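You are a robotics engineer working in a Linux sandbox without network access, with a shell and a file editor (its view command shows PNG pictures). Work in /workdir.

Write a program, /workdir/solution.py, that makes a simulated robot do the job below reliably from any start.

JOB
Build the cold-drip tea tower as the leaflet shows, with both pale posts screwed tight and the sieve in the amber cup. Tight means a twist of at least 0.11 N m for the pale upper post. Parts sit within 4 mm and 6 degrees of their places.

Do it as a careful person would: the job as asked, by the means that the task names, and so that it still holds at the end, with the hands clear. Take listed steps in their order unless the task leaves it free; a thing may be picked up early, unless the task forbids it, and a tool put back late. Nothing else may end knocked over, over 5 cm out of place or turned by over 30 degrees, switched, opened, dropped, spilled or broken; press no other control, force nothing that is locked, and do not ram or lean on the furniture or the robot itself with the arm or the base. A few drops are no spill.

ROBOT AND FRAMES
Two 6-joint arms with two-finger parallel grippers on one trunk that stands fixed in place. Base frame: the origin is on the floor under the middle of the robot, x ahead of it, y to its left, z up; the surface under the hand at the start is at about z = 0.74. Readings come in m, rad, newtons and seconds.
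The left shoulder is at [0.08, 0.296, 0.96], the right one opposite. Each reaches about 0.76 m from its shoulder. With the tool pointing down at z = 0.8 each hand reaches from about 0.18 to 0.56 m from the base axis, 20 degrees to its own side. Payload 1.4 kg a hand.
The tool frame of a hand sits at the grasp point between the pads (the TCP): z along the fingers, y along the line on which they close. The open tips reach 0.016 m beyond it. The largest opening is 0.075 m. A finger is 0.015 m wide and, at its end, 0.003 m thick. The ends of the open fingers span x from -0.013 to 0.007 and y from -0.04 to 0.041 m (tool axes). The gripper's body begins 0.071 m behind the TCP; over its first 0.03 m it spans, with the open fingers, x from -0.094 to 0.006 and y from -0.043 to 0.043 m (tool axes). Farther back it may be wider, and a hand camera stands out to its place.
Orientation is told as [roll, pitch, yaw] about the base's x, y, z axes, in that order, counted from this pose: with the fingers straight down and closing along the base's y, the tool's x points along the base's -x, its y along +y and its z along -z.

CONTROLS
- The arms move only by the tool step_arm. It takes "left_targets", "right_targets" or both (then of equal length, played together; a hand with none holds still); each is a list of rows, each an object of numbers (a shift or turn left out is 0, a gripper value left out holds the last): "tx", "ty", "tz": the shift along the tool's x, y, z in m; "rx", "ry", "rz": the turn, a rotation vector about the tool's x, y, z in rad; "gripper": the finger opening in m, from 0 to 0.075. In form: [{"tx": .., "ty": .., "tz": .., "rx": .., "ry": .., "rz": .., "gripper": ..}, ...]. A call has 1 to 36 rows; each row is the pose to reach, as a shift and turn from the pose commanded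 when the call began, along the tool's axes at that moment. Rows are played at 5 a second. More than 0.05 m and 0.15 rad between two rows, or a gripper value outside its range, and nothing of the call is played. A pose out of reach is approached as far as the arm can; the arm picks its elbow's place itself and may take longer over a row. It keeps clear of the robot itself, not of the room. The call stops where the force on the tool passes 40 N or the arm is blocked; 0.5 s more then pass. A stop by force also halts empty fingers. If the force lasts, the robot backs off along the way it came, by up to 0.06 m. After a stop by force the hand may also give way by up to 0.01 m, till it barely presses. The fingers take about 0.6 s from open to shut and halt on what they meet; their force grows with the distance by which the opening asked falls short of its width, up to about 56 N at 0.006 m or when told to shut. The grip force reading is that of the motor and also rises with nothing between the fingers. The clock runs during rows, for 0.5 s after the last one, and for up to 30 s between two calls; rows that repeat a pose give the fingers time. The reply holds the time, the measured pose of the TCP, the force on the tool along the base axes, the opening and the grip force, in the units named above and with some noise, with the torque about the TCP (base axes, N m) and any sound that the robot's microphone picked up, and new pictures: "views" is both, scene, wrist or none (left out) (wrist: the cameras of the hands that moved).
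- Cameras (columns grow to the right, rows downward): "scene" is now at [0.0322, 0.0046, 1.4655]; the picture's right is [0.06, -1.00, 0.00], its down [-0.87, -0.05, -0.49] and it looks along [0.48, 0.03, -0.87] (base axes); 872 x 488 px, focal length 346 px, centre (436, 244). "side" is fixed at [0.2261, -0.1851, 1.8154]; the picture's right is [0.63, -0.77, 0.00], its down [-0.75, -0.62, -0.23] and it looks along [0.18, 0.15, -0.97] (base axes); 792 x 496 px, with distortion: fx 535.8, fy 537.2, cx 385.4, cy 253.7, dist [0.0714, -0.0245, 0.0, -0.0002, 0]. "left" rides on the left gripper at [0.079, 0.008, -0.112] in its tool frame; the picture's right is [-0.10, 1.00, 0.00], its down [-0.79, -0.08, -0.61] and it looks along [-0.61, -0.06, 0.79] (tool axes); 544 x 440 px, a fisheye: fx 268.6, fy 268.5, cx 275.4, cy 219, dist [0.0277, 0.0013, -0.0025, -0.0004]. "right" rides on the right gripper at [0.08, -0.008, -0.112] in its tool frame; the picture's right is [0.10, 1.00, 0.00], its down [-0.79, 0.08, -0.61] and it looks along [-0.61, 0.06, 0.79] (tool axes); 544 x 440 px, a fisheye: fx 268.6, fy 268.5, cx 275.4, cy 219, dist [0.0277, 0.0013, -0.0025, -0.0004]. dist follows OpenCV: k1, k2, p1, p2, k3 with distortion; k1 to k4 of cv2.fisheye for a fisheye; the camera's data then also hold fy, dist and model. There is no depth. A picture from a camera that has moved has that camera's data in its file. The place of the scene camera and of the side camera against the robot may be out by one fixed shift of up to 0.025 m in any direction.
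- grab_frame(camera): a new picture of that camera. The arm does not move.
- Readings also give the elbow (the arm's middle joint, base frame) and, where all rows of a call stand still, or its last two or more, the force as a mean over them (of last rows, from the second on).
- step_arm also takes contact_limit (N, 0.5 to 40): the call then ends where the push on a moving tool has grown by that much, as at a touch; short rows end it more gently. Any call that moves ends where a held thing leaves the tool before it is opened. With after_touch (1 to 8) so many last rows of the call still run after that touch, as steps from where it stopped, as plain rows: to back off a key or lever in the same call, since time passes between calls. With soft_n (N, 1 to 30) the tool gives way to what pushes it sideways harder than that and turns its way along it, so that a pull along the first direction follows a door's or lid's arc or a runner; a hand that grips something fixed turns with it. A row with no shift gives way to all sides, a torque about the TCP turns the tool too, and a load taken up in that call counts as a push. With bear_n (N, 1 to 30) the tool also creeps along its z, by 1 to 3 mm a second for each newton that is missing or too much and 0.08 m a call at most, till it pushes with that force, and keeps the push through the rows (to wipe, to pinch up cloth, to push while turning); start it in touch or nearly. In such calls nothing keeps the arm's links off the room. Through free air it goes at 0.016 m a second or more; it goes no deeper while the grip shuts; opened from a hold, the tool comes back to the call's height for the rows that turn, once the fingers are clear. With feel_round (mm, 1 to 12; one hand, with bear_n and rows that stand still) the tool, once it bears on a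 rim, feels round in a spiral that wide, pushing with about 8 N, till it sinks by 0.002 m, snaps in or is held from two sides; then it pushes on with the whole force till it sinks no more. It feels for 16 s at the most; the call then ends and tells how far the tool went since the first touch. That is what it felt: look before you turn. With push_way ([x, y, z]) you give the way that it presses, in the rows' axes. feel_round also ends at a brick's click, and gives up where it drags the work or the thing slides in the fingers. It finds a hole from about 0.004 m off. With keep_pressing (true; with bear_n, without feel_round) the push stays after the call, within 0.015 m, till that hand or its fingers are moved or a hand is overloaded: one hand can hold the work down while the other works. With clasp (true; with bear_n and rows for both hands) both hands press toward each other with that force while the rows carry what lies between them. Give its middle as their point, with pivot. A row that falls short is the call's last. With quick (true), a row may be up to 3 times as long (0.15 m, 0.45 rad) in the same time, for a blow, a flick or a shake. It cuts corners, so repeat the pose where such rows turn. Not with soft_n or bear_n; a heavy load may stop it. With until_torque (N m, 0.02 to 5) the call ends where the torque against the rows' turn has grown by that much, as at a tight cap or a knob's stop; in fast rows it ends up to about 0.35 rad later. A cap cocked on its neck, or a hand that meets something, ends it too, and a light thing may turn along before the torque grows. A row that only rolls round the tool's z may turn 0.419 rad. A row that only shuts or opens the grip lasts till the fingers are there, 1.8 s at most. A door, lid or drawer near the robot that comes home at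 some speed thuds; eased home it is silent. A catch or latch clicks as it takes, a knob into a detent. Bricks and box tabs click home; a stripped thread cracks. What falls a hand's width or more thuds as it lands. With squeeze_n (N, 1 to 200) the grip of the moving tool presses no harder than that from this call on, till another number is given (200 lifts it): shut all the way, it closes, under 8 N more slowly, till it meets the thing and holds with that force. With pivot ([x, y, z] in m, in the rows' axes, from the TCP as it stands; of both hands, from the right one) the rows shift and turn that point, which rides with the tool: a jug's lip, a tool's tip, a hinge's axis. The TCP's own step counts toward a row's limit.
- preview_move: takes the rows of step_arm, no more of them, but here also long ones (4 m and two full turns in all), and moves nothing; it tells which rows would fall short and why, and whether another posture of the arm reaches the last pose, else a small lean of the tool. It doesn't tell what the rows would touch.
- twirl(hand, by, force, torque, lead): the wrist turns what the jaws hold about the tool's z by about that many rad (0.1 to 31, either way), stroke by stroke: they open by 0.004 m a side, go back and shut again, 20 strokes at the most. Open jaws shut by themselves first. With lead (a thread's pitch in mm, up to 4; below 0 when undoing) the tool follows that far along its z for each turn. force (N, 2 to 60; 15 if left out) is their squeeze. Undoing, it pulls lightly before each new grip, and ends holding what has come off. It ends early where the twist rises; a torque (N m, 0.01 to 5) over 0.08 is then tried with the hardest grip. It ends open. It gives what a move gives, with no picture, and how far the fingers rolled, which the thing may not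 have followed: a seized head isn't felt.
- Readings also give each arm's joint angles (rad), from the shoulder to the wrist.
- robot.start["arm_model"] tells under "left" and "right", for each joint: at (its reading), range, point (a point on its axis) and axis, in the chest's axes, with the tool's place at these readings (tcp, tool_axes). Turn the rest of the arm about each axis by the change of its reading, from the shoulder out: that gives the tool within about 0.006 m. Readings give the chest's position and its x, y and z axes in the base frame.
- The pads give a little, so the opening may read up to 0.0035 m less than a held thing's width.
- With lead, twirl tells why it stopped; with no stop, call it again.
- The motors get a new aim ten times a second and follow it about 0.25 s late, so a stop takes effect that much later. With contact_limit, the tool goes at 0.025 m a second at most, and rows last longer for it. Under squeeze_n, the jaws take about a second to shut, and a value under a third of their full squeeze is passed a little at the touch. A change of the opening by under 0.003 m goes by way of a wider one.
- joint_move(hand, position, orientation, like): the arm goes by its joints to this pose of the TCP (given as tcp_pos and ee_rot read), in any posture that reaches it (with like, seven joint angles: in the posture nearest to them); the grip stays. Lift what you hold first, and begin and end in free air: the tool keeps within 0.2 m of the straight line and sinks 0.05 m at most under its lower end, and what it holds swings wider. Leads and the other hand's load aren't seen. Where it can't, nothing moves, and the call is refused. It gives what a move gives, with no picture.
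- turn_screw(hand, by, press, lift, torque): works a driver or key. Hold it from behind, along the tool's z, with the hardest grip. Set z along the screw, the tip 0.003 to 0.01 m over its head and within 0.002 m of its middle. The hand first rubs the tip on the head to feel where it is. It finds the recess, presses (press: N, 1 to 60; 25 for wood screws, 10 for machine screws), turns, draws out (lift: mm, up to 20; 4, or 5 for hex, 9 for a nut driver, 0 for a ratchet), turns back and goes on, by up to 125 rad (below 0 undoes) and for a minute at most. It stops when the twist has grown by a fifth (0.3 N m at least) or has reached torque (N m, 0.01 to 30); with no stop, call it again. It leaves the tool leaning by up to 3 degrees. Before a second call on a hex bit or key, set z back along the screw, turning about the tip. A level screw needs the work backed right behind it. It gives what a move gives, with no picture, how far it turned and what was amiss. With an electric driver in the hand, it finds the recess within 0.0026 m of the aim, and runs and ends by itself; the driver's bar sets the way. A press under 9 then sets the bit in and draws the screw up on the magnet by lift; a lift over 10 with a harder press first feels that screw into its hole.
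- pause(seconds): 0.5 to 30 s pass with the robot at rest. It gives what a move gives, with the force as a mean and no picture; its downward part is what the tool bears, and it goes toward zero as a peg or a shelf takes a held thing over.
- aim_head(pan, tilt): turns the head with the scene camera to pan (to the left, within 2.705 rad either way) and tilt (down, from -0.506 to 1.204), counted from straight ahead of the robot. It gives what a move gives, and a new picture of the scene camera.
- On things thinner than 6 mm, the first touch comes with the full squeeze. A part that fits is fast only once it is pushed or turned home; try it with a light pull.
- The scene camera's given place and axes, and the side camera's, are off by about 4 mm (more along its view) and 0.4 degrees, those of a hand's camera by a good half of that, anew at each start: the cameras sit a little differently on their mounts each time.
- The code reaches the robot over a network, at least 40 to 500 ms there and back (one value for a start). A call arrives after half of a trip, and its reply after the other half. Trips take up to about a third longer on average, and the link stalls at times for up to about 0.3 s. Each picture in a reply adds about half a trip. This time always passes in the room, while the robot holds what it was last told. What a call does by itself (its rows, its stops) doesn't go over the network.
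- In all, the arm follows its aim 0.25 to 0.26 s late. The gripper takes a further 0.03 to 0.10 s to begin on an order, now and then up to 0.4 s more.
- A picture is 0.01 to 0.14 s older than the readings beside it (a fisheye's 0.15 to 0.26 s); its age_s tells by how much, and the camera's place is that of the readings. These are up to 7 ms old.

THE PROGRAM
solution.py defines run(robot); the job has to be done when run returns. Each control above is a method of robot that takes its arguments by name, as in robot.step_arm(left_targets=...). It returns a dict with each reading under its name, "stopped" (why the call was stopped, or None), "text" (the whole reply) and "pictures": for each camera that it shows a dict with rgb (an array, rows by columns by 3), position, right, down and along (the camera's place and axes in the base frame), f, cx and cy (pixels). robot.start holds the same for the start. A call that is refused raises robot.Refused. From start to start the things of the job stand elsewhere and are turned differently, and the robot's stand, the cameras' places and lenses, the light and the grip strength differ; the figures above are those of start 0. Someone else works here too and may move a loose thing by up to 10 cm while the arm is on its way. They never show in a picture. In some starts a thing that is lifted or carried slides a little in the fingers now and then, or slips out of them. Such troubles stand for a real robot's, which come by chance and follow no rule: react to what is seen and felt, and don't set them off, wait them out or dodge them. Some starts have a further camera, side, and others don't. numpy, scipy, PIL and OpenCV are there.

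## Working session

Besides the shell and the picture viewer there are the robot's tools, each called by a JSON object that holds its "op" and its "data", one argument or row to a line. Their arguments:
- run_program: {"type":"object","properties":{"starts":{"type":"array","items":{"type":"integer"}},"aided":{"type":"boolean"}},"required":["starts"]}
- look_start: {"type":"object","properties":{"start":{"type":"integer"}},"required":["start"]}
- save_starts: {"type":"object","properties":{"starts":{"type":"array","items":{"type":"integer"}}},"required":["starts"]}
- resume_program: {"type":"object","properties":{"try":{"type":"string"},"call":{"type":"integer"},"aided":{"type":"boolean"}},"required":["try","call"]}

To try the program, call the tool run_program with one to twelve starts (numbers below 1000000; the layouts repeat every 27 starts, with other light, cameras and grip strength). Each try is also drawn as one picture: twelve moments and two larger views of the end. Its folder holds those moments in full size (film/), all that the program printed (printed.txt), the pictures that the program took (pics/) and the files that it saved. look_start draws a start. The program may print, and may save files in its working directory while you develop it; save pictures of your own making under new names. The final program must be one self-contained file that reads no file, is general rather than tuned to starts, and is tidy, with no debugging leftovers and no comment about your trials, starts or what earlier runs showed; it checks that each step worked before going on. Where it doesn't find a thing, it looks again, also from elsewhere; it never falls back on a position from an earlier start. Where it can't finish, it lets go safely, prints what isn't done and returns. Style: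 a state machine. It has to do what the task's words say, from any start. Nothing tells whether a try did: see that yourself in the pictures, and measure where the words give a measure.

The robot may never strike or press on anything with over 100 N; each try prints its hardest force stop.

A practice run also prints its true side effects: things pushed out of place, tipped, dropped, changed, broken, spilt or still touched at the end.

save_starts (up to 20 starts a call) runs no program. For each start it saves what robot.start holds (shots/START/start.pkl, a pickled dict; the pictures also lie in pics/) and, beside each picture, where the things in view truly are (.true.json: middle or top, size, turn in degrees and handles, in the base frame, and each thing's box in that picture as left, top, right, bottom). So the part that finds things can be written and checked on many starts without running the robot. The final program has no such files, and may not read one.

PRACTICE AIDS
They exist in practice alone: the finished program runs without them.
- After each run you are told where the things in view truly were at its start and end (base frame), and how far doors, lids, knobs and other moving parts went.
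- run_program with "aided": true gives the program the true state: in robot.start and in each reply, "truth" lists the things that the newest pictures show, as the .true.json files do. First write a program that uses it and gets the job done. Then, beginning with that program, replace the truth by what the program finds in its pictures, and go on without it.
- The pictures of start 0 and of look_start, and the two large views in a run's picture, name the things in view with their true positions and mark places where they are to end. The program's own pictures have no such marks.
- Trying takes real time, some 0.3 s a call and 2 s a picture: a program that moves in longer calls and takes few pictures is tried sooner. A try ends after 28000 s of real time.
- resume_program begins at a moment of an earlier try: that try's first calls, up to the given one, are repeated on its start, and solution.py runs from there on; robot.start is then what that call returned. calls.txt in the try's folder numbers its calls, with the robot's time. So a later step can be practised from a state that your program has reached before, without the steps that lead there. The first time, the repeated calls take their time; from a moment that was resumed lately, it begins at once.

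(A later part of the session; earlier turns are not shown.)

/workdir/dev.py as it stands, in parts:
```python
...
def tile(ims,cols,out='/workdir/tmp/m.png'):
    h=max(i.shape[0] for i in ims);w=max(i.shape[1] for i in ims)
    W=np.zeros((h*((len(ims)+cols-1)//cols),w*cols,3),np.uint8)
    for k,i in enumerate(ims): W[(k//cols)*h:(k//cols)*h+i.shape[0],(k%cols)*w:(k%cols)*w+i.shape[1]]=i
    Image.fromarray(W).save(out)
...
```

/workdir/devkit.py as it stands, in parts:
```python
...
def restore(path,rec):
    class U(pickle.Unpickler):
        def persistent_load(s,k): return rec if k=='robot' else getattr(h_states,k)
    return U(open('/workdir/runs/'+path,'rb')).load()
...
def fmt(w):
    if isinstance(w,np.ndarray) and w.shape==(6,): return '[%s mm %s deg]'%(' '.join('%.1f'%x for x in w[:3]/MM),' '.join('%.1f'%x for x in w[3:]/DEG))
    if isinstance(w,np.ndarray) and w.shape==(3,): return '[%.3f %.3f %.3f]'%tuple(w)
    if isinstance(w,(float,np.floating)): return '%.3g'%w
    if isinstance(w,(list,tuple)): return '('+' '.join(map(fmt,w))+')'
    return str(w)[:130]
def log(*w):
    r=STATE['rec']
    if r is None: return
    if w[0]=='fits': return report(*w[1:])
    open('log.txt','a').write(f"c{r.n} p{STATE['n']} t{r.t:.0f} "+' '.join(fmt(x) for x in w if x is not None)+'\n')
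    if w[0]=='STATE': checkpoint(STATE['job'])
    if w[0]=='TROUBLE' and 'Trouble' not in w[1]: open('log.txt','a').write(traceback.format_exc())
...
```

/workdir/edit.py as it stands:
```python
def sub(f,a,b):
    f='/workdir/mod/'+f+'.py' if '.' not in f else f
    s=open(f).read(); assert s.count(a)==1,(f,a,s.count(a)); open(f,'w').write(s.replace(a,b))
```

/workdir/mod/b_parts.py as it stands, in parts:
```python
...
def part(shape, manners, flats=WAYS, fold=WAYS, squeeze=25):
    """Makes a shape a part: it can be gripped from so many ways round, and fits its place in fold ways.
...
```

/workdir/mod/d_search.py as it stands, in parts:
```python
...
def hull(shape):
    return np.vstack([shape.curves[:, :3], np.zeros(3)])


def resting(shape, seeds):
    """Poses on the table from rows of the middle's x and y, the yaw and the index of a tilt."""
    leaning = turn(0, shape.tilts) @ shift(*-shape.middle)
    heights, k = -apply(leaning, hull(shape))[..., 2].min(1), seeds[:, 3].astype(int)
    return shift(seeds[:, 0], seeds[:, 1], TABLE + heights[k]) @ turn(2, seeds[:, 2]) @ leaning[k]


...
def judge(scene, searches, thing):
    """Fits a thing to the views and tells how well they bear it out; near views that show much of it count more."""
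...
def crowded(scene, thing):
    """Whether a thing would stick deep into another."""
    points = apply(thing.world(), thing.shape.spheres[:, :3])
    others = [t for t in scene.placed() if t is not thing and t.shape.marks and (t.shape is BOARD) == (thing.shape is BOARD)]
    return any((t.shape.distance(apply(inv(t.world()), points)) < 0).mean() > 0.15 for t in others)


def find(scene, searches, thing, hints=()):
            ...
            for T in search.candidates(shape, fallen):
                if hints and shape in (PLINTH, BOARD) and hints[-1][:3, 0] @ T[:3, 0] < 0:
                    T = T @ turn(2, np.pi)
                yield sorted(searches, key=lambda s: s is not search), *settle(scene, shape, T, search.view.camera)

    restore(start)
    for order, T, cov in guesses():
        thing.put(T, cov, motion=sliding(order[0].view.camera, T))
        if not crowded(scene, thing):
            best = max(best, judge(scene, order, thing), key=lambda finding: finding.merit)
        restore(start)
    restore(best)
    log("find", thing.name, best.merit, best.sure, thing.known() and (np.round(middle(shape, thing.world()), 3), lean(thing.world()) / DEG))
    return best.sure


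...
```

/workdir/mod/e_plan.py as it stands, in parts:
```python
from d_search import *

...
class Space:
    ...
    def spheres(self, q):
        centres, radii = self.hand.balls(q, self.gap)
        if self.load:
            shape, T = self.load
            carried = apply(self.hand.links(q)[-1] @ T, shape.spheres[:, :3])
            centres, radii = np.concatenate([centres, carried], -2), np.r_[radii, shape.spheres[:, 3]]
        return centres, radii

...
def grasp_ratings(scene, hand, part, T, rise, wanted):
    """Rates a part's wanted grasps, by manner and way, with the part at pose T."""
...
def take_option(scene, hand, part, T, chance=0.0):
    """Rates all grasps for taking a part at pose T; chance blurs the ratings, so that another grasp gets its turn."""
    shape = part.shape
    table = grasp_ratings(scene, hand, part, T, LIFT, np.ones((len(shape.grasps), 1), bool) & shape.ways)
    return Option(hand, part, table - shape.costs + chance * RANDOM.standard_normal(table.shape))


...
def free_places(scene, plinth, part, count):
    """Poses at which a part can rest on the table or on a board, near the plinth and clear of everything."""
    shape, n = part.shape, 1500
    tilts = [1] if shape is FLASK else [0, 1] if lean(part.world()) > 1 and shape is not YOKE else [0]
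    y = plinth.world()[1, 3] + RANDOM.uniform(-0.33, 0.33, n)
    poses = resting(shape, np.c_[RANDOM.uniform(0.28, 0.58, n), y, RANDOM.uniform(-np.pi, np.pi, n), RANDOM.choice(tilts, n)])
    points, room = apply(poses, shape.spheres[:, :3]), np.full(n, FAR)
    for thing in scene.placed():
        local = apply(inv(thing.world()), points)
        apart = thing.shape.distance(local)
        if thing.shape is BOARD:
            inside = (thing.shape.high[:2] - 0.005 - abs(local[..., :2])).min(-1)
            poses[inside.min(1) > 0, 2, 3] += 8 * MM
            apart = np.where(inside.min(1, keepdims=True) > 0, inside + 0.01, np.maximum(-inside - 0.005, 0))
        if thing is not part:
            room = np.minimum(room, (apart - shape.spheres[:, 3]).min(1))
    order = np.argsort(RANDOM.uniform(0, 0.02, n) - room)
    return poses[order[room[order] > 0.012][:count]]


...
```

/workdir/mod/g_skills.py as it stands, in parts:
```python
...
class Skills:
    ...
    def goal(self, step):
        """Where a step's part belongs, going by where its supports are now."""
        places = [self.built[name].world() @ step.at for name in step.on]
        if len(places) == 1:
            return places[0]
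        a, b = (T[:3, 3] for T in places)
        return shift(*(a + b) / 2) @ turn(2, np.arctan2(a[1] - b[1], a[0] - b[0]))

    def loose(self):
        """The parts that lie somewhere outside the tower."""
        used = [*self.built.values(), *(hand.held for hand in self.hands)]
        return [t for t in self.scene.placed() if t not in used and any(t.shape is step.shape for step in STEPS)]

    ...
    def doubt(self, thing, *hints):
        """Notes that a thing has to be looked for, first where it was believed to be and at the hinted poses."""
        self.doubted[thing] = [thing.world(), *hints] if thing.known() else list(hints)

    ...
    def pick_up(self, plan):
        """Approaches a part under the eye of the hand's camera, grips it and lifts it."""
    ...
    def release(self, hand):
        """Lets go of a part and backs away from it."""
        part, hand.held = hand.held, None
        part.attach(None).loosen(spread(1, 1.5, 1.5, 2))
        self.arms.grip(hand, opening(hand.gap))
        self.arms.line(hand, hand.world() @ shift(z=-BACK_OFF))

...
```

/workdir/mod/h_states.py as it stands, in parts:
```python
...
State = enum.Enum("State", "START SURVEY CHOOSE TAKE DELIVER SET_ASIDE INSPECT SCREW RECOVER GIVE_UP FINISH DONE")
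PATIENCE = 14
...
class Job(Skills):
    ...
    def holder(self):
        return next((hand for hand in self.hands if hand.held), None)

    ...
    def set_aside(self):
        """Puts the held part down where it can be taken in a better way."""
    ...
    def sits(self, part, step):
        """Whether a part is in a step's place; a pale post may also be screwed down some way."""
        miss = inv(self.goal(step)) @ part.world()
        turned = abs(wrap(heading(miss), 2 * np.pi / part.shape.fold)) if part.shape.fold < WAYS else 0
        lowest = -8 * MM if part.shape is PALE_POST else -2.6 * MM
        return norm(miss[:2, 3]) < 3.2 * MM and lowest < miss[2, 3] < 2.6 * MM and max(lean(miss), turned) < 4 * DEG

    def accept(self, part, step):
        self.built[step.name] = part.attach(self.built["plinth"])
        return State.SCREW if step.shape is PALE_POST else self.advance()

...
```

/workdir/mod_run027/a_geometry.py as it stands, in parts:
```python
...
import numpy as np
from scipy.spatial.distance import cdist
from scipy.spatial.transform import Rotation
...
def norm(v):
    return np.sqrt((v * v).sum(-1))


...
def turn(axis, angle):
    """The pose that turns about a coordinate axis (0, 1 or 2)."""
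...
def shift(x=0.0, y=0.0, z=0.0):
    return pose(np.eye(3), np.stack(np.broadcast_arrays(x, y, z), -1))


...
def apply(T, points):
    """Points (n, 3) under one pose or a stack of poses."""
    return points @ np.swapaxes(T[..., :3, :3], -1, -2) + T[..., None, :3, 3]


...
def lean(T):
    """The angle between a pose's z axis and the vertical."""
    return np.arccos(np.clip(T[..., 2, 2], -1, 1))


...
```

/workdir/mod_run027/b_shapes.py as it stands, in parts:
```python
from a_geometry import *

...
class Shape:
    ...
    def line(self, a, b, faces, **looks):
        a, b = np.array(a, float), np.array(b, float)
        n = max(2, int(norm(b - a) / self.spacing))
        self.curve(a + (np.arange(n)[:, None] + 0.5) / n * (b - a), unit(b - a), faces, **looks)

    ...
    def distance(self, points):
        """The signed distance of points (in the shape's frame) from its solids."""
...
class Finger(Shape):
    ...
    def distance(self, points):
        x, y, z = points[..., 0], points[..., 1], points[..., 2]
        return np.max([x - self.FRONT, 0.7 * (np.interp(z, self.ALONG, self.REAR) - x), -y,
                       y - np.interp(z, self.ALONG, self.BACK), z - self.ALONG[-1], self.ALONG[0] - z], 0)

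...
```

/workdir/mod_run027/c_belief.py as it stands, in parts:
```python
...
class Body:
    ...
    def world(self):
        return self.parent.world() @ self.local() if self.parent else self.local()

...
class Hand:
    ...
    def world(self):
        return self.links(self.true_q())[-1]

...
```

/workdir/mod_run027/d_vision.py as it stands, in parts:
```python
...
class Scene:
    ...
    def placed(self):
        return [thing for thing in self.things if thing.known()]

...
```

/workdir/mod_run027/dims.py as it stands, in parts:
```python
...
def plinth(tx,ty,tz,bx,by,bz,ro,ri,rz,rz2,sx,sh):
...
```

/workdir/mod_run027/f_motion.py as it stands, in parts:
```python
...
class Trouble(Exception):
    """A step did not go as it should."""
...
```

```bash
cd /workdir; awk '/STATE CHOOSE blue flask/{f=1} f' runs/027_start432/log.txt | cut -c1-200 | head -100
```

```text
c600 p160 t1238 STATE CHOOSE blue flask
c602 p161 t1241 plan right -1.42 52 0.0575 True
c602 p161 t1241 STATE TAKE blue flask
c607 p163 t1254 approach 0.06 True [-56.3 -23.3 -125.7 mm -0.2 -0.9 0.3 deg]
c610 p164 t1259 approach 0.03 True [-0.1 -0.7 -60.1 mm 0.2 0.0 0.2 deg]
c613 p165 t1263 approach 0.008 True [1.6 -0.1 -30.0 mm 0.2 0.1 0.1 deg]
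c615 p165 t1267 short [1.6 0.2 -0.3 mm 0.2 0.2 0.1 deg]
c619 p166 t1272 in hand (0.658 0.617)
c619 p166 t1272 held 0.0571 [0.0 -0.0 -0.4 mm -0.2 -0.4 -0.2 deg]
c619 p166 t1272 STATE DELIVER blue flask
c619 p166 t1272 STATE SET_ASIDE blue flask
c623 p167 t1286 in hand (0.709 0.67)
c627 p168 t1292 above (False True) [0.2 5.9 1.0 mm -0.2 -0.2 -0.3 deg]
c637 p168 t1304 feed 0.7,1.1,6.0/5.1 0.3,1.9,5.8/3.6 -0.4,2.4,6.5/3.1 -0.0,2.0,6.5/2.6 0.4,1.8,6.6/2.1 0.3,1.4,6.6/1.6 0.1,1.2,6.6/0.5 0.4,0.7,6.7/0.1 0.2,0.7,6.8/-0.1 -0.4,0.4,7.2/-0.3
c639 p169 t1305 seated [1.5 7.5 -1.5 mm 1.4 1.0 2.9 deg]
c642 p170 t1309 in hand (0.727 0.689)
c646 p171 t1314 above (False True) [2.3 5.5 1.5 mm -0.3 -0.2 0.1 deg]
c656 p171 t1326 feed 0.7,0.4,5.9/5.4 0.5,0.8,5.7/3.4 -0.1,2.0,5.7/1.4 -0.0,2.2,5.8/0.9 0.5,1.9,6.2/0.4 0.7,1.8,6.0/0.3 0.7,1.8,6.2/-0.2 0.6,1.4,6.7/-0.3 0.3,1.6,6.8/-0.1 0.3,-0.0,6.8/-0.3
c658 p172 t1328 seated [1.9 6.8 0.6 mm 1.1 -0.1 2.5 deg]
c661 p173 t1331 in hand (0.736 0.695)
c665 p174 t1337 above (False True) [0.7 5.4 1.4 mm -0.2 -0.1 -0.4 deg]
c675 p174 t1349 feed 1.0,0.5,5.4/4.5 1.0,1.9,5.5/2.7 0.9,2.5,5.4/2.2 0.7,2.5,5.6/1.7 0.5,2.3,6.2/1.2 0.6,2.2,6.2/0.7 0.0,1.8,6.8/0.2 0.1,0.5,7.0/0.3 0.0,0.4,7.0/0.2 -0.3,-0.4,6.6/-0.1
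c677 p175 t1350 seated [1.2 6.8 -0.0 mm 0.9 -0.1 2.5 deg]
c680 p176 t1354 in hand (0.734 0.693)
c684 p177 t1359 above (False True) [2.1 5.8 0.2 mm -0.1 -0.1 -0.2 deg]
c693 p177 t1370 feed 0.0,0.3,5.9/4.1 0.5,1.0,5.6/2.1 -0.3,2.3,5.8/0.3 1.5,1.7,6.1/0.2 1.0,1.7,6.1/0.2 0.0,2.1,6.8/-0.1 0.6,1.6,7.0/0.3 0.7,1.5,6.9/0.2 -0.4,0.5,7.1/-0.2
c695 p178 t1371 seated [1.4 6.8 -0.9 mm 1.0 0.3 2.7 deg]
c696 p178 t1373 TROUBLE Trouble('the blue flask does not go in')
c696 p178 t1373 STATE RECOVER blue flask
c700 p179 t1380 in hand (0.711 0.672)
c700 p179 t1380 STATE SURVEY blue flask
c700 p179 t1380 STATE DELIVER blue flask
c700 p179 t1380 STATE SET_ASIDE blue flask
c703 p180 t1393 in hand (0.689 0.648)
c707 p181 t1399 above (True True) [-0.5 4.0 2.5 mm -0.3 -0.3 -0.0 deg]
c711 p181 t1404 feed -0.7,-1.9,2.7/3.5 -0.5,-0.0,1.7/3.0 -0.4,0.4,1.2/1.3 -0.3,0.3,1.0/0.1
c713 p182 t1405 seated [-0.6 1.1 0.6 mm -0.5 -0.1 -0.2 deg]
c715 p182 t1411 STATE INSPECT blue flask
c717 p183 t1412 inspect True [33.2 132.5 -155.4 mm 54.9 -102.7 -111.9 deg]
c717 p183 t1412 STATE CHOOSE blue flask
c719 p184 t1415 plan left -0.586 70 0.0575 False
c719 p184 t1415 STATE TAKE blue flask
c725 p186 t1429 approach 0.06 True [23.1 22.4 -136.7 mm 0.0 0.0 0.1 deg]
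c728 p187 t1434 approach 0.03 True [-0.3 1.5 -61.8 mm 0.1 -0.2 -0.0 deg]
c731 p188 t1438 approach 0.008 True [-0.4 -0.4 -32.3 mm -0.2 -0.3 0.0 deg]
c733 p188 t1442 short [-1.1 0.3 -2.8 mm -0.1 -0.2 0.1 deg]
c734 p188 t1443 short [0.0 1.5 -0.9 mm -0.3 -0.3 -0.1 deg]
c738 p189 t1449 in hand (0.584 0.547)
c738 p189 t1449 held 0.0573 [-0.1 0.1 -2.4 mm -0.2 -0.7 0.4 deg]
c738 p189 t1449 STATE DELIVER blue flask
c739 p189 t1453 stop step_arm stopped in row 8 (left hand): the held thing left the tool; the commanded pose is now the measured one
c739 p189 t1453 KEY stopped in row 8 (left hand) the held thing left the tool; the commanded pose is now the measured one
c739 p189 t1453 TROUBLE Trouble('the blue flask slipped')
c739 p189 t1453 STATE RECOVER blue flask
c741 p189 t1457 STATE SURVEY blue flask
c745 p189 t1458 find blue flask 0.551 True ([0.411 -0.040 0.771] 75.2)
c745 p192 t1458 doubted () cpu 290
c745 p192 t1458 STATE CHOOSE blue flask
c747 p193 t1478 plan left -0.512 61 0.0575 False
c747 p193 t1478 STATE TAKE blue flask
c753 p195 t1486 approach 0.06 True [11.6 44.3 -135.1 mm 1.2 0.2 0.9 deg]
c756 p196 t1491 approach 0.03 True [0.5 0.3 -60.3 mm 0.5 -0.2 0.3 deg]
c759 p197 t1495 approach 0.008 True [-1.0 0.7 -32.0 mm 1.2 -0.0 0.8 deg]
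c761 p197 t1499 short [-0.2 -0.6 1.0 mm -0.0 0.2 0.3 deg]
c765 p198 t1504 in hand (0.657 0.618)
c765 p198 t1504 held 0.0574 [0.1 0.0 1.3 mm 0.1 -0.5 -0.1 deg]
c765 p198 t1504 STATE DELIVER blue flask
c771 p200 t1518 in hand (0.71 0.673)
c776 p202 t1528 above (True True) [-2.2 3.2 25.8 mm 0.8 0.5 -0.1 deg]
c788 p202 t1542 feed -0.9,1.1,23.3/25.3 -0.9,1.2,21.8/24.2 -0.7,0.3,20.7/23.2 0.8,-0.2,20.8/21.2 0.3,-0.5,17.7/19.2 0.5,0.0,13.8/14.2 0.8,0.4,8.8/9.2 4.3,-0.4,7.8/4.2 6.5,-0.3,7.2/0.8 7.6,-0.3,7.4/0.2
c791 p204 t1544 seated [0.3 0.7 0.8 mm 0.5 -0.1 0.2 deg]
c793 p204 t1549 STATE INSPECT blue flask
c796 p206 t1550 inspect True [0.6 0.0 0.5 mm 0.5 0.3 -74.8 deg]
c796 p206 t1550 STATE CHOOSE lid
c798 p207 t1554 plan left -inf 0 0.0185 False
c798 p207 t1554 TROUBLE Trouble('no grasp brings the lid to its place')
c798 p207 t1554 STATE RECOVER lid
c799 p207 t1558 STATE SURVEY lid
c803 p207 t1559 find lid 0.72 True ([0.353 0.104 0.754] 0.0145)
c803 p210 t1559 doubted () cpu 315
c803 p210 t1559 STATE CHOOSE lid
c805 p211 t1574 plan left -0.712 45 0.0185 False
c805 p211 t1574 STATE TAKE lid
c810 p213 t1583 approach 0.06 True [-62.8 -0.9 -126.0 mm -0.1 0.1 -0.1 deg]
c813 p214 t1588 approach 0.03 True [0.9 -0.2 -61.8 mm -0.1 0.1 -0.1 deg]
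c816 p215 t1592 approach 0.008 True [-1.1 0.9 -29.9 mm -0.0 0.3 0.0 deg]
c818 p215 t1596 short [0.7 -1.8 0.5 mm 0.2 0.1 0.1 deg]
c819 p215 t1598 short [0.2 0.2 0.1 mm 0.0 -0.0 0.1 deg]
c823 p216 t1603 in hand (0.73 0.696)
c823 p216 t1603 held 0.0184 [-0.9 0.1 1.5 mm -0.3 -0.6 0.3 deg]
c823 p216 t1603 STATE DELIVER lid
c828 p218 t1613 in hand (0.72 0.676)
c833 p220 t1622 above (True True) [1.0 0.8 9.6 mm 0.6 -0.0 0.2 deg]
c838 p220 t1628 feed 0.1,1.1,8.0/8.1 -0.1,0.3,6.0/6.4 -0.0,0.8,3.6/4.4 0.4,-0.1,0.7/0.7 0.5,-0.1,0.7/-0.0
c841 p222 t1629 seated [0.3 -0.6 0.6 mm 0.4 -0.2 0.4 deg]
c843 p222 t1635 STATE INSPECT lid
c846 p224 t1636 inspect True [0.6 -0.1 0.2 mm 0.0 -0.2 30.4 deg]
c846 p224 t1636 STATE CHOOSE ()
c846 p224 t1636 STATE FINISH ()
c848 p224 t1648 END cpu 327 rss 392
```

```bash
cd /workdir; awk '/STATE CHOOSE blue flask/{f=1} f' runs/027_start393/log.txt | cut -c1-200 | head -30
```

```text
c605 p161 t1177 STATE CHOOSE blue flask
c607 p162 t1181 plan left -1.35 61 0.0575 False
c607 p162 t1181 STATE TAKE blue flask
c613 p164 t1195 approach 0.06 True [-39.6 -28.7 -138.4 mm -0.8 -0.0 -0.6 deg]
c616 p165 t1200 approach 0.03 True [1.0 0.5 -60.3 mm -0.3 0.2 0.0 deg]
c619 p166 t1203 approach 0.008 True [0.9 -0.3 -30.6 mm 0.4 0.0 0.1 deg]
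c621 p166 t1206 KEY left hand out of reach, approached as far as the arm can row 1 (row 1: the arm would meet the robot's body; short by 0.006 m and 0.0 rad)
c621 p166 t1206 TROUBLE Trouble('the hand met something on its way to the blue flask')
c621 p166 t1206 STATE RECOVER blue flask
c624 p166 t1211 STATE SURVEY blue flask
c628 p166 t1212 find blue flask 0.635 True ([0.204 -0.116 0.769] 90)
c628 p169 t1212 doubted () cpu 260
c628 p169 t1212 STATE CHOOSE blue flask
c630 p170 t1221 plan left -1.29 64 0.0575 False
c630 p170 t1221 STATE TAKE blue flask
c635 p172 t1227 approach 0.06 True [-38.7 -29.9 -135.4 mm -0.9 -0.4 -0.1 deg]
c638 p173 t1231 approach 0.03 True [-1.1 1.1 -59.2 mm -0.7 -0.2 -0.2 deg]
c641 p174 t1234 approach 0.008 True [-0.8 3.9 -29.9 mm -0.4 -0.5 -0.7 deg]
c643 p174 t1238 short [-0.8 1.6 0.4 mm -0.2 -0.3 -0.4 deg]
c644 p174 t1239 short [-0.9 1.6 0.6 mm -0.3 -0.3 -0.4 deg]
c645 p174 t1240 short [-1.5 1.2 1.2 mm -0.4 -0.4 -0.3 deg]
c650 p175 t1246 in hand (0.721 0.685)
c650 p175 t1246 held 0.0567 [-0.0 0.0 2.2 mm -0.4 -0.5 -0.7 deg]
c650 p175 t1246 STATE DELIVER blue flask
c656 p177 t1259 low (sieve l 0.332 0.693)
c656 p177 t1259 in hand (0.67 0.632)
c660 p179 t1264 low (sieve l 0.337 0.687)
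c661 p179 t1267 above (True True) [-3.9 -0.7 21.7 mm 0.5 0.1 0.3 deg]
c669 p179 t1276 feed 0.2,-0.8,21.1/21.1 0.0,-0.3,18.7/19.1 -0.6,0.1,14.6/14.1 -0.0,0.7,10.6/9.1 -0.2,0.2,7.6/4.1 0.2,0.4,5.4/0.6 0.2,0.5,3.5/-1.6 0.1,0.6,1.8/-3.5
c672 p181 t1277 seated [0.7 -0.5 2.8 mm -0.3 -0.1 0.2 deg]
```

```bash
cd /workdir; cat > an35.py <<'E'
import os; os.environ['OMP_NUM_THREADS']=os.environ['OPENBLAS_NUM_THREADS']='1'
from devkit import *
for c in (796,803):
    j=restore(f'027_start432/ck/{c}.pkl',None); sc=j.scene; step=j.todo[0]; part=[t for t in j.loose() if t.shape is step.shape][0]
    print(fmt(part.world()[:3,3]),lean(part.world())/DEG,fmt(j.goal(step)[:3,3]),lean(j.goal(step))/DEG,j.failures)
    for h in j.hands:
        o=take_option(sc,h,part,part.world()); l=grasp_ratings(sc,h,part,j.goal(step),.027,np.ones(o.ratings.shape,bool))
        print(h.side,np.isfinite(o.ratings).sum(),np.isfinite(l).sum(),o.ratings.max(),l.max())
    print([(t.name,fmt(t.world()[:3,3])) for t in sc.placed() if norm(t.world()[:3,3]-part.world()[:3,3])<.15])
E
python3 an35.py
```

```text
[0.352 0.104 0.759] 178.9055670251182 [0.561 0.060 0.992] 0.2740621469882646 0
left 0 172 -inf -0.14317262461682478
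right 0 113 -inf -0.15434965255757116
[('lid', '[0.352 0.104 0.759]')]
[0.353 0.104 0.740] 0.014453529355050666 [0.561 0.060 0.991] 0.28337351955318546 1
left 168 142 -0.19836179883437632 -0.143153130332826
right 126 84 -0.2350954400739343 -0.1543398534645225
[('lid', '[0.353 0.104 0.740]')]
```

```bash
cd /workdir; awk '/INJECT plinth/{f=1} f' runs/028_start509/log.txt | cut -c1-200 | head -75; sed -n 108,126p runs/028_start509/calls.txt
```

```text
c27 p9 t61 INJECT plinth 0.0762
c28 p9 t66 TRUTH glass beaker [0.540 -0.202 0.777] off 236 tilt 0 yaw 39
c28 p9 t66 INJECT drop beaker [0.533 -0.155 0.836]
c29 p9 t69 TROUBLE Trouble('the beaker slipped')
c29 p9 t69 STATE RECOVER beaker
c31 p9 t72 STATE SURVEY beaker
c35 p9 t73 find beaker 0.695 True ([0.547 -0.207 0.777] 0.349)
c35 p12 t73 doubted () cpu 93
c35 p12 t73 STATE CHOOSE beaker
c37 p12 t90 again plinth -0.0269
c37 p13 t90 plan right -0.385 45 0.054 False
c37 p13 t90 STATE TAKE beaker
c40 p13 t95 again plinth -0.0542
c42 p15 t97 approach 0.06 True [-42.2 0.8 -99.7 mm 0.3 0.0 0.3 deg]
c45 p16 t100 approach 0.03 True [-0.2 0.9 -63.0 mm -0.0 0.2 0.0 deg]
c48 p17 t103 approach 0.008 True [1.6 -3.2 -31.9 mm -0.6 0.1 -0.7 deg]
c50 p17 t106 short [1.3 0.4 -0.9 mm -0.2 0.2 0.0 deg]
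c54 p18 t111 in hand (0.575 0.545)
c54 p18 t111 held 0.0536 [1.0 -0.2 -0.9 mm 0.0 0.1 0.1 deg]
c54 p18 t111 STATE DELIVER beaker
c59 p18 t120 again plinth -0.107
c59 p20 t120 low (plinth r 0.268 0.758) (plinth l 0.393 0.734)
c59 p20 t120 in hand (0.623 0.587)
c63 p20 t124 again plinth -0.09
c63 p22 t124 low (plinth r 0.3 0.755) (plinth l 0.41 0.725)
c63 p22 t124 TROUBLE Trouble('the tower does not show')
c63 p22 t124 STATE RECOVER beaker
c67 p22 t133 again plinth -0.261
c67 p23 t133 low (plinth r 0.239 0.724)
c67 p23 t133 TROUBLE Trouble('not where it was: plinth')
c67 p23 t133 STATE RECOVER beaker
c70 p23 t137 again plinth -0.242
c70 p24 t137 low (plinth r 0.258 0.73)
c70 p24 t137 in hand (0.612 0.587)
c70 p24 t137 STATE SURVEY beaker
c74 p24 t140 find plinth 0.45 False False
c74 p24 t140 find plinth 0.746 True ([0.434 0.018 0.755] 0.122)
c74 p27 t140 doubted () cpu 118
c74 p27 t140 STATE DELIVER beaker
c74 p27 t140 STATE SET_ASIDE beaker
c75 p27 t167 TRUTH glass beaker [0.484 -0.185 0.800] off 56.1 tilt 1 yaw 49
c77 p28 t168 in hand (0.626 0.606)
c81 p29 t172 above (True True) [1.7 -0.2 4.5 mm -0.1 -0.5 -0.0 deg]
c85 p29 t176 feed -1.6,-0.2,4.1/4.0 -1.9,-0.5,2.1/3.2 -1.3,-0.2,1.3/2.7 -0.4,0.5,0.7/1.4
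c87 p30 t177 seated [0.2 -0.0 0.6 mm -0.1 -0.9 -0.1 deg]
c89 p30 t181 STATE INSPECT beaker
c91 p31 t182 inspect True [190.2 -90.0 -17.6 mm -0.2 0.3 -116.4 deg]
c91 p31 t182 STATE CHOOSE beaker
c93 p32 t184 plan right -0.268 30 0.054 False
c93 p32 t184 STATE TAKE beaker
c98 p34 t191 approach 0.06 True [-31.1 -0.7 -114.0 mm -0.2 0.2 0.1 deg]
c101 p35 t195 approach 0.03 True [-0.6 -1.7 -61.0 mm -0.0 0.2 -0.1 deg]
c104 p36 t198 approach 0.008 True [1.8 1.5 -31.5 mm 0.6 0.1 0.7 deg]
c106 p36 t201 short [0.1 -0.2 -0.8 mm 0.1 0.1 0.2 deg]
c110 p37 t206 in hand (0.618 0.577)
c110 p37 t206 held 0.0536 [-1.4 -0.1 -1.2 mm -0.1 -0.0 0.2 deg]
c110 p37 t206 STATE DELIVER beaker
c110 p37 t206 STATE SET_ASIDE beaker
c111 p37 t226 TRUTH glass beaker [0.311 -0.046 0.789] off 131 tilt 1 yaw 151
c113 p38 t227 in hand (0.634 0.593)
c117 p39 t232 above (True True) [0.3 -2.4 4.5 mm -0.2 -0.0 0.1 deg]
c120 p39 t235 feed 0.9,0.4,4.4/4.0 -0.2,0.3,2.8/2.0 0.3,-0.7,0.8/-0.0
c122 p40 t236 seated [-0.4 -0.6 0.8 mm -0.4 0.1 0.2 deg]
c124 p40 t239 TRUTH glass beaker [0.485 -0.023 0.055] off 735 tilt 88 yaw 86
c124 p40 t239 stop step_arm thud
c124 p40 t239 KEY heard thud
c124 p40 t239 STATE INSPECT beaker
c125 p40 t240 TRUTH glass beaker [0.539 0.064 0.027] off 106 tilt 90 yaw -115
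c126 p40 t240 again beaker -0.339
c126 p41 t240 low (beaker r 0.111 0.957)
c126 p41 t240 TROUBLE Trouble('not where it was: beaker')
c126 p41 t240 STATE RECOVER beaker
c127 p41 t243 TRUTH glass beaker [0.571 0.132 0.027] off 75.2 tilt 90 yaw 65
c127 p41 t243 STATE SURVEY beaker
c131 p41 t244 find beaker 0.45 False False
108 204.9 s step_arm
109 206.0 s pause
110 206.0 s grab_frame
111 226.2 s step_arm
112 227.3 s pause
113 227.3 s grab_frame
114 229.3 s step_arm
115 230.4 s pause
116 230.4 s grab_frame
117 231.8 s step_arm
118 232.7 s step_arm
119 233.7 s step_arm
120 234.7 s step_arm
121 235.8 s pause
122 235.8 s grab_frame
123 237.2 s step_arm
124 238.9 s step_arm
125 240.0 s pause
126 240.1 s grab_frame
```

```bash
cd /workdir; python3 - <<'E'
from dev import *
import glob
ims=[]
for k in (23,0,5,11,14,20):
    im=cv2.imread(glob.glob(f'shots/{k}/pics/*scene.png')[0])[...,::-1]; im=cv2.resize(im,None,fx=.75,fy=.75,interpolation=cv2.INTER_AREA); cv2.putText(im,str(k),(3,20),0,.7,(255,255,0),2); ims.append(im)
tile(ims,2)
E
```

```text
(no output)
```

View /workdir/tmp/m.png

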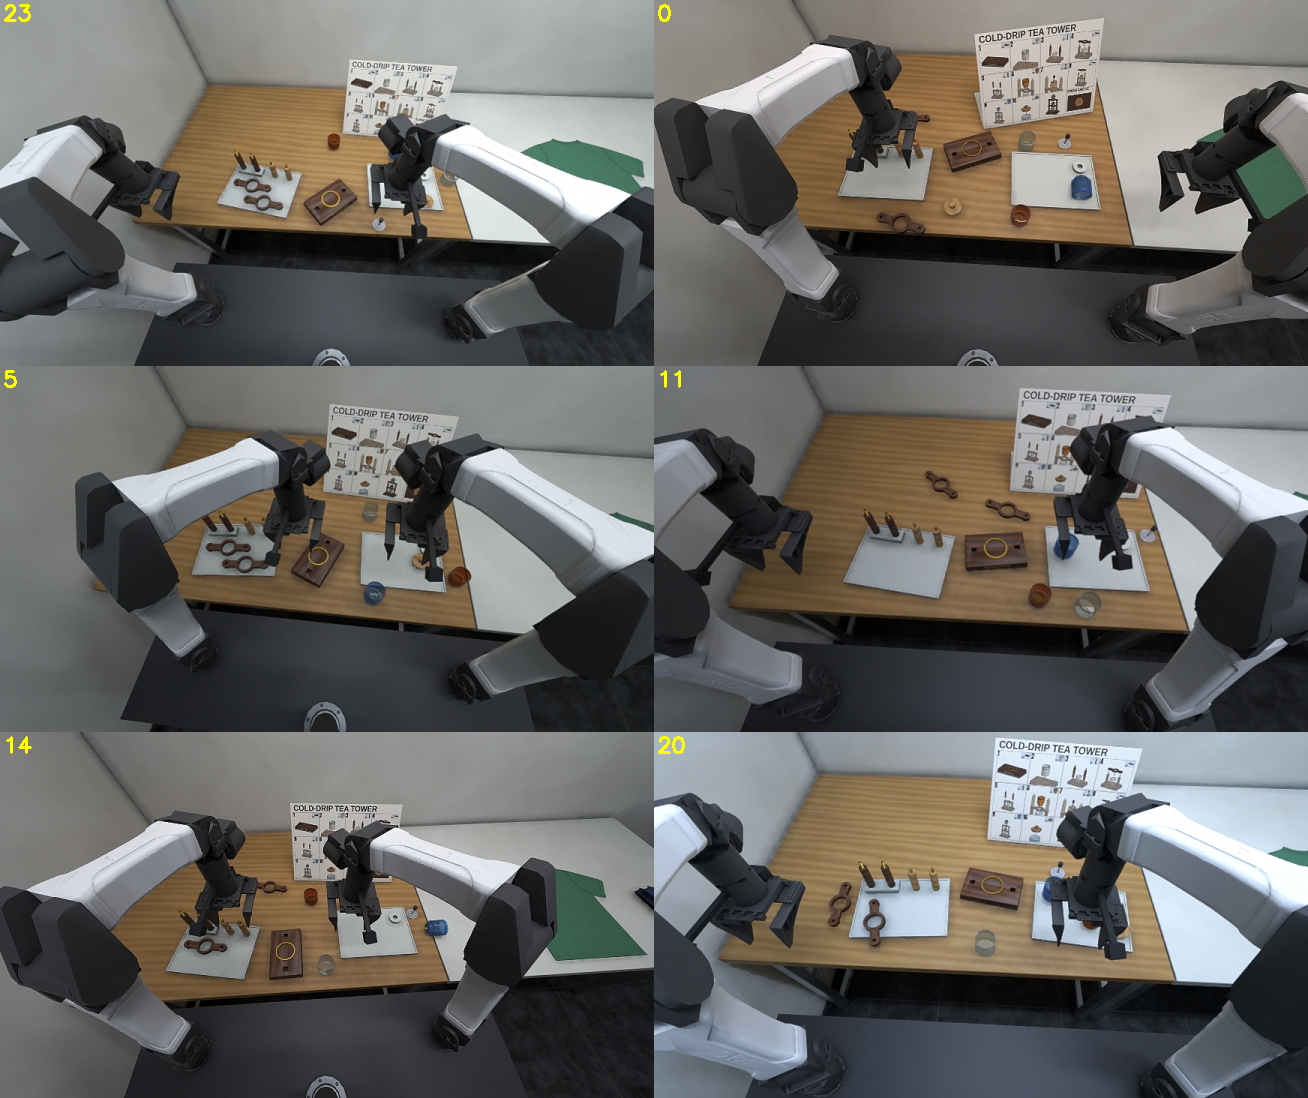

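```bash
cd /workdir; cp -r mod mod_2030; cat edit.py; python3 - <<'E'
from edit import sub
sub('a_geometry','from scipy.spatial.distance import cdist','from scipy.spatial import ConvexHull\nfrom scipy.spatial.distance import cdist')
sub('e_plan','''    """Poses at which a part can rest on the table or on a board, near the plinth and clear of everything."""
    shape, n = part.shape, 1500
    tilts = [1] if shape is FLASK else [0, 1] if lean(part.world()) > 1 and shape is not YOKE else [0]
    y = plinth.world()[1, 3] + RANDOM.uniform(-0.33, 0.33, n)
    poses = resting(shape, np.c_[RANDOM.uniform(0.28, 0.58, n), y, RANDOM.uniform(-np.pi, np.pi, n), RANDOM.choice(tilts, n)])
    points, room = apply(poses, shape.spheres[:, :3]), np.full(n, FAR)
''','''    """Poses at which a part can rest on the table or on a board, near the plinth and clear of everything.

    They lie between the large things, since only there is the table sure to be.
    """
    shape, n = part.shape, 2500
    tilts = [1] if shape is FLASK else [0, 1] if lean(part.world()) > 1 and shape is not YOKE else [0]
    x, y = RANDOM.uniform(0.22, 0.6, n), plinth.world()[1, 3] + RANDOM.uniform(-0.36, 0.36, n)
    poses = resting(shape, np.c_[x, y, RANDOM.uniform(-np.pi, np.pi, n), RANDOM.choice(tilts, n)])
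    if shape is DARK_POST:
        poses = poses @ turn(2, RANDOM.integers(2, size=n) * np.pi / 4)
    large = [apply(t.world(), hull(t.shape)) for t in scene.placed() if t.shape in (PLINTH, BOARD, LEAFLET)]
    sides = ConvexHull(np.vstack(large)[:, :2]).equations
    points = apply(poses, shape.spheres[:, :3])
    room = np.where((points[..., :2] @ sides[:, :2].T + sides[:, 2]).max((1, 2)) < -0.01, FAR, 0)
''')
sub('d_search','''        if not crowded(scene, thing):
            best = max(best, judge(scene, order, thing), key=lambda finding: finding.merit)
''','''        if not crowded(scene, thing):
            finding = judge(scene, order, thing)
            if finding.merit > best.merit and not crowded(scene, thing):
                best = finding
''')
E
for s in 500 506; do grep -E "find dark" runs/028_start$s/log.txt | cut -c1-100 | awk '{print $7,$8,$9,$10,$11,$12}' | head -30 | tr '\n' ';'; echo; grep -E "inspect" runs/028_start$s/log.txt | head -5;  done; grep -E "TRUTH" runs/028_start500/log.txt | tail -12
```

```text
def sub(f,a,b):
    f='/workdir/mod/'+f+'.py' if '.' not in f else f
    s=open(f).read(); assert s.count(a)==1,(f,a,s.count(a)); open(f,'w').write(s.replace(a,b))
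0.712 True ([0.466 0.387 0.808] 0.472);0.673 True ([0.476 0.446 0.808] 0.288);0.704 True ([0.399 0.274 0.758] 90.3);0.698 True ([0.408 0.109 0.808] 0.446);0.552 False ([0.350 0.152 0.747] 93);0.611 True ([0.408 0.109 0.810] 0.357);
c84 p33 t210 inspect True [-31.5 -123.9 -25.3 mm 0.0 -0.4 170.8 deg]
c121 p43 t283 inspect True [-63.6 -112.8 -25.9 mm -0.1 0.6 -25.1 deg]
c158 p53 t353 inspect True [87.0 -269.2 -18.1 mm 0.4 -0.1 -142.4 deg]
c193 p63 t414 inspect True [-26.8 -114.9 -25.0 mm 0.2 0.2 -59.0 deg]
c231 p73 t481 inspect True [-44.6 -117.7 -26.0 mm -0.4 0.2 -66.8 deg]
0.668 True ([0.557 0.294 0.810] 0.895);0.636 True ([0.554 0.354 0.810] 0.636);0.491 False ([0.738 0.387 0.747] 91.3);0.634 True ([0.737 0.385 0.750] 90);0.782 True ([0.569 -0.056 0.809] 0.27);0.521 False ([0.747 0.401 0.747] 90.4);0.727 True ([0.736 0.387 0.749] 90);0.73 True ([0.736 0.387 0.749] 89.9);0.714 True ([0.736 0.387 0.749] 89.8);0.719 True ([0.736 0.387 0.749] 89.7);0.726 True ([0.736 0.386 0.749] 89.8);0.717 True ([0.736 0.387 0.749] 90);0.713 True ([0.736 0.387 0.749] 89.9);0.692 True ([0.736 0.387 0.749] 89.9);0.71 True ([0.736 0.387 0.749] 90);0.7 True ([0.736 0.387 0.749] 89.9);0.714 True ([0.736 0.387 0.749] 90);0.696 True ([0.736 0.387 0.749] 90);
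c89 p32 t185 inspect True [-0.1 0.4 0.4 mm 0.1 -0.1 30.0 deg]
c167 p58 t319 inspect True [0.2 0.4 -0.4 mm -0.0 0.2 -178.3 deg]
c2209 p692 t4234 TRUTH wooden yoke [0.110 0.110 0.652] off 305 tilt 54 yaw -173
c2210 p692 t4236 TRUTH dark lower post [0.145 0.464 0.011] off 108 tilt 90 yaw -170
c2210 p692 t4236 TRUTH wooden yoke [-0.300 0.355 0.030] off 784 tilt 90 yaw -120
c2763 p962 t6098 TRUTH pale upper post [0.384 -0.123 0.796] off 241 tilt 178 yaw 151
c3073 p1031 t6467 TRUTH pale upper post [0.378 0.151 0.777] off 58.4 tilt 90 yaw 44
c3073 p1031 t6467 TRUTH pale upper post [0.448 0.099 0.753] off 69.4 tilt 88 yaw 179
c3074 p1031 t6469 TRUTH pale upper post [0.461 0.100 0.751] off 13.2 tilt 90 yaw -2
c3124 p1054 t6619 TRUTH pale upper post [0.352 0.376 0.776] off 108 tilt 95 yaw 105
c3160 p1064 t6674 TRUTH pale upper post [0.401 -0.119 0.798] off 15.2 tilt 178 yaw 149
c3231 p1078 t6756 TRUTH pale upper post [0.495 0.092 0.751] off 34.9 tilt 90 yaw 52
c3288 p1098 t6878 TRUTH pale upper post [0.513 0.118 0.752] off 31.6 tilt 91 yaw -150
c3289 p1098 t6880 TRUTH pale upper post [0.523 0.124 0.751] off 11.7 tilt 90 yaw -158
```

```bash
cd /workdir; python3 - <<'E'
from edit import sub
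sub('h_states','''        self.todo, self.failures, self.eyes = list(STEPS), 0, []
''','''        self.todo, self.failures, self.offers, self.eyes = list(STEPS), 0, 0, []
''')
sub('h_states','''                self.trouble, self.failures = trouble, self.failures + 1
                log("TROUBLE", repr(trouble))
                state = State.RECOVER if self.failures < PATIENCE else State.GIVE_UP
''','''                self.trouble, self.failures, state = trouble, self.failures + 1, State.RECOVER
                log("TROUBLE", repr(trouble))
            if self.failures >= PATIENCE and state is not State.DONE:
                state = State.GIVE_UP
''')
sub('h_states','''        self.pick_up(self.plan)
        return State.DELIVER
''','''        self.offers = 0
        self.pick_up(self.plan)
        return State.DELIVER
''')
sub('h_states','''        if self.stopover is not None or not np.isfinite(rating) or self.failures % 4 == 3:
            return State.SET_ASIDE
''','''        if self.stopover is not None or not np.isfinite(rating) or self.offers == 3:
            return State.SET_ASIDE
        self.offers += 1
''')
sub('h_states','''        if not places:
            raise Trouble(f"there is no place to put down the {part.name}")
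''','''        if not places:
            self.put_back(hand)
            self.doubt(part)
            raise Trouble(f"there is no other place for the {part.name}")
''')
sub('h_states','''        return self.accept(part, step) if self.sits(part, step) else State.CHOOSE
''','''        if self.sits(part, step):
            return self.accept(part, step)
        self.failures += 1
        return State.CHOOSE
''')
sub('h_states','''        print(f"not done: {', '.join(step.name for step in self.todo) or 'clearing the hands'} ({self.trouble})")
        for action in (self.recover, lambda: self.holder() and self.set_aside(), self.finish):
            with contextlib.suppress(Trouble, ValueError):
                action()
        return State.DONE
''','''        for action in (self.recover, lambda: self.holder() and self.set_aside(),
                       lambda: self.holder() and self.put_back(self.holder()), self.finish):
            with contextlib.suppress(Trouble, ValueError):
                action()
        print(f"not done: {', '.join(step.name for step in self.todo) or 'clearing the hands'}")
        return State.DONE
''')
sub('g_skills','''        hand.held = part
        if arms.line''','''        hand.held, self.source = part, hand.world()
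        if arms.line''')
sub('g_skills','''        self.built, self.doubted, self.alarms, self.views = {}, {}, {}, []
''','''        self.built, self.doubted, self.alarms, self.views, self.source = {}, {}, {}, [], None
''')
sub('g_skills','''    def tighten(self, post, dark):''','''    def put_back(self, hand):
        """Lowers a part to where it was taken from, until it touches, and lets go."""
        self.go(hand, [shift(z=LIFT) @ self.source, self.source])
        self.arms.line(hand, self.source, 0.005, contact_limit=BUMP)
        self.release(hand)

    def tighten(self, post, dark):''')
E
cat > an36.py <<'E'
from devkit import *
j=restore('027_start428/ck/'+sorted(os.listdir('runs/027_start428/ck'),key=lambda s:int(s[:-4]))[-1],None); sc=j.scene
for n,t in j.built.items():
    P=apply(t.world(),t.shape.spheres[:,:3])
    print(n,len(P),[(o.name,round((o.shape.distance(apply(inv(o.world()),P))<0).mean(),2)) for o in sc.placed() if o is not t and (o.shape.distance(apply(inv(o.world()),P))<0).any()])
E
python3 an36.py
```

```text
plinth 77 []
beaker 98 []
first dark post 9 [('plinth', np.float64(0.11)), ('pale post', np.float64(0.11))]
second dark post 9 [('plinth', np.float64(0.11)), ('pale post', np.float64(0.11))]
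lower yoke 23 []
first pale post 6 [('dark post', np.float64(0.17))]
second pale post 6 [('dark post', np.float64(0.17))]
amber cup 64 []
sieve 21 []
upper yoke 23 []
blue flask 82 []
lid 26 []
```

```bash
cd /workdir; python3 - <<'E'
from edit import sub
sub('d_search','< 0).mean() > 0.15 for t in others)','< 0).mean() > 0.2 for t in others)')
sub('b_parts','tilts=(0, 90, 78))','tilts=(0, 90, 78, 180))')
sub('b_parts','tilts=(0, 90, 70, 50, 30))','tilts=(0, 90, 70, 50, 30, 180))')
E
(python3 lie.py "amber cup" 3 8; python3 lie.py "amber cup" 1 8) > tmp/l1.txt 2>&1 & python3 lie.py "blue flask" 5 8; wait; cat tmp/l1.txt; ls runs/028_start512/pics | head -8; ls runs/028_start512/pics | wc -l; cat runs/028_start512/pics/$(ls runs/028_start512/pics | grep json | tail -1) | head -c 700; cat an22.py
```

```text
blue flask 180.0 s-1.4 s-1.6 s-1.8 s-1.6 s-2.1 s-1.7 s-2.4 s-1.4 cpu 20
amber cup 180.0 X(0.36,-0.08,True) s-2.6 X(0.51,-0.20,False) s-2.2! s-1.7! s-1.9! X(0.46,-0.27,True) X(0.45,-0.27,True) cpu 20
amber cup 90.0 d-0.6 d-1.4 X(0.42,-0.08,True) s-1.0 d-1.8 d-0.9 d-0.6 d-0.9 cpu 10
000_left.json
000_left.png
000_right.json
000_right.png
000_scene.json
000_scene.png
000_side.json
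000_side.png
964
{"position": [0.4402, -0.223, 0.9915], "right": [0.8541, 0.52, -0.0081], "down": [0.2534, -0.4027, 0.8796], "along": [0.454, -0.7534, -0.4758], "f": 268.6, "cx": 275.4, "cy": 219.0, "fy": 268.5, "dist": [0.0277, 0.0013, -0.0025, -0.0004], "model": "fisheye", "age_s": 0.21}import os; os.environ['OMP_NUM_THREADS']=os.environ['OPENBLAS_NUM_THREADS']='1'
exec(open('an15.py').read().split('for k in [STARTS')[0])
for k in [STARTS[int(a)] for a in sys.argv[1:]]:
    t0=time.time(); D=pickle.load(open(f'runs/020_start{k}/data.pkl','rb')); r=R(); r.start=D['start']; job=Job(r); sc=job.scene; L=truth(k)
    job.arms.call=lambda *a,**kw:dict(pictures=dict(scene=D['shots'][0]['pic'])); job.park=lambda h:0; job.start()
    job.arms.views=lambda c:views(D,sc,0); job.search(); line=''
    for t in sc.things[:-1]:
        e=err(t.shape,t.world(),L) if t.known() else (99,0)
        line+=' %s%s%s%2.0f'%('!!' if e[0]>(30 if t.shape in LARGE else 20) or abs(e[1])>15 else '',t.name[:2],'?' if t in job.doubted else '',M.get(t,0)*100)
    p=sc.things[0]; U=[U for s,U,t in L if s is PLINTH][0]; A=adjoint(np.eye(3),-p.world()[:3,3])@p.motion(); S=np.sqrt(np.diag(A@sc.belief.cov@A.T))
    print('%2d'%k,line,'t%.0f'%(time.time()-t0),'err',((p.world()[:2,3]-U[:2,3])/MM).round(1),'%.1f'%(wrap(heading(p.world())-heading(U),np.pi)/DEG),'sig',(S[:2]/MM).round(1),'%.1f'%(S[5]/DEG),flush=True)
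```

```bash
cd /workdir; ls runs/028_start512/pics | grep png | sed -n 130,150p | tr '\n' ' '; echo; for s in 500 503 506 509 512 515; do echo == $s; grep -E "INJECT drop|find (pale|sieve|lid|yoke|blue)" runs/028_start$s/log.txt | awk '/INJECT drop (first|second) pale|INJECT drop sieve/{f=1} f' | cut -c1-90 | head -24; done
```

```text
167_left.png 170_left.png 177_left.png 184_scene.png 185_left.png 186_right.png 188_scene.png 191_scene.png 193_left.png 196_left.png 199_left.png 206_left.png 209_left.png 213_left.png 220_left.png 224_left.png 226_scene.png 230_scene.png 232_right.png 235_right.png 238_right.png 
== 500
c2272 p722 t4395 INJECT drop first pale post [0.471 0.196 0.824]
c2279 p722 t4401 find pale post 0.45 False False
c2285 p725 t4427 find pale post 0.45 False False
c2291 p728 t4454 find pale post 0.45 False False
c2296 p731 t4476 find pale post 0.45 False False
c2301 p734 t4499 find pale post 0.471 False ([0.857 0.125 0.758] 82.8)
c2306 p737 t4525 find pale post 0.48 False ([0.818 0.705 0.747] 96.5)
c2310 p740 t4543 find pale post 0.503 False ([0.814 0.708 0.751] 90.7)
c2315 p743 t4564 find pale post 0.45 False False
c2320 p746 t4583 find pale post 0.535 False ([0.672 0.698 0.747] 92.7)
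c2324 p749 t4601 find pale post 0.538 False ([0.672 0.696 0.747] 92.5)
c2372 p766 t4682 find pale post 0.45 False False
c2378 p769 t4714 find pale post 0.492 False ([0.862 0.134 0.754] 87.6)
c2382 p772 t4736 find pale post 0.493 False ([0.862 0.134 0.754] 87.2)
c2388 p775 t4766 find pale post 0.45 False False
c2393 p778 t4787 find pale post 0.49 False ([0.873 0.325 0.752] 88.9)
c2397 p781 t4807 find pale post 0.488 False ([0.869 0.271 0.753] 87.6)
c2401 p784 t4827 find pale post 0.49 False ([0.871 0.283 0.752] 88.7)
c2406 p787 t4848 find pale post 0.483 False ([0.911 0.258 0.746] 92.4)
c2410 p790 t4864 find pale post 0.528 False ([0.897 0.271 0.753] 87.8)
c2415 p793 t4881 find pale post 0.538 False ([0.874 0.328 0.750] 92.5)
c2420 p796 t4900 find pale post 0.487 False ([0.862 0.134 0.754] 87.1)
c2427 p800 t4919 find pale post 0.498 False ([0.870 0.267 0.752] 88.5)
c2427 p800 t4919 find pale post 0.486 False ([0.861 0.134 0.754] 86.9)
== 503
== 506
== 509
== 512
c304 p90 t606 INJECT drop first pale post [0.351 0.186 0.886]
c312 p90 t614 find pale post 0.801 True ([0.369 0.230 0.795] 0.0685)
c376 p113 t731 INJECT drop second pale post [0.366 0.154 0.892]
c383 p113 t738 find pale post 0.702 True ([0.395 0.102 0.752] 95)
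c447 p136 t864 INJECT drop amber cup [0.438 0.049 0.919]
c1013 p423 t2685 INJECT drop sieve [0.368 -0.026 0.948]
c1020 p423 t2692 find sieve 0.756 True ([0.428 -0.057 0.765] 0.151)
== 515
```

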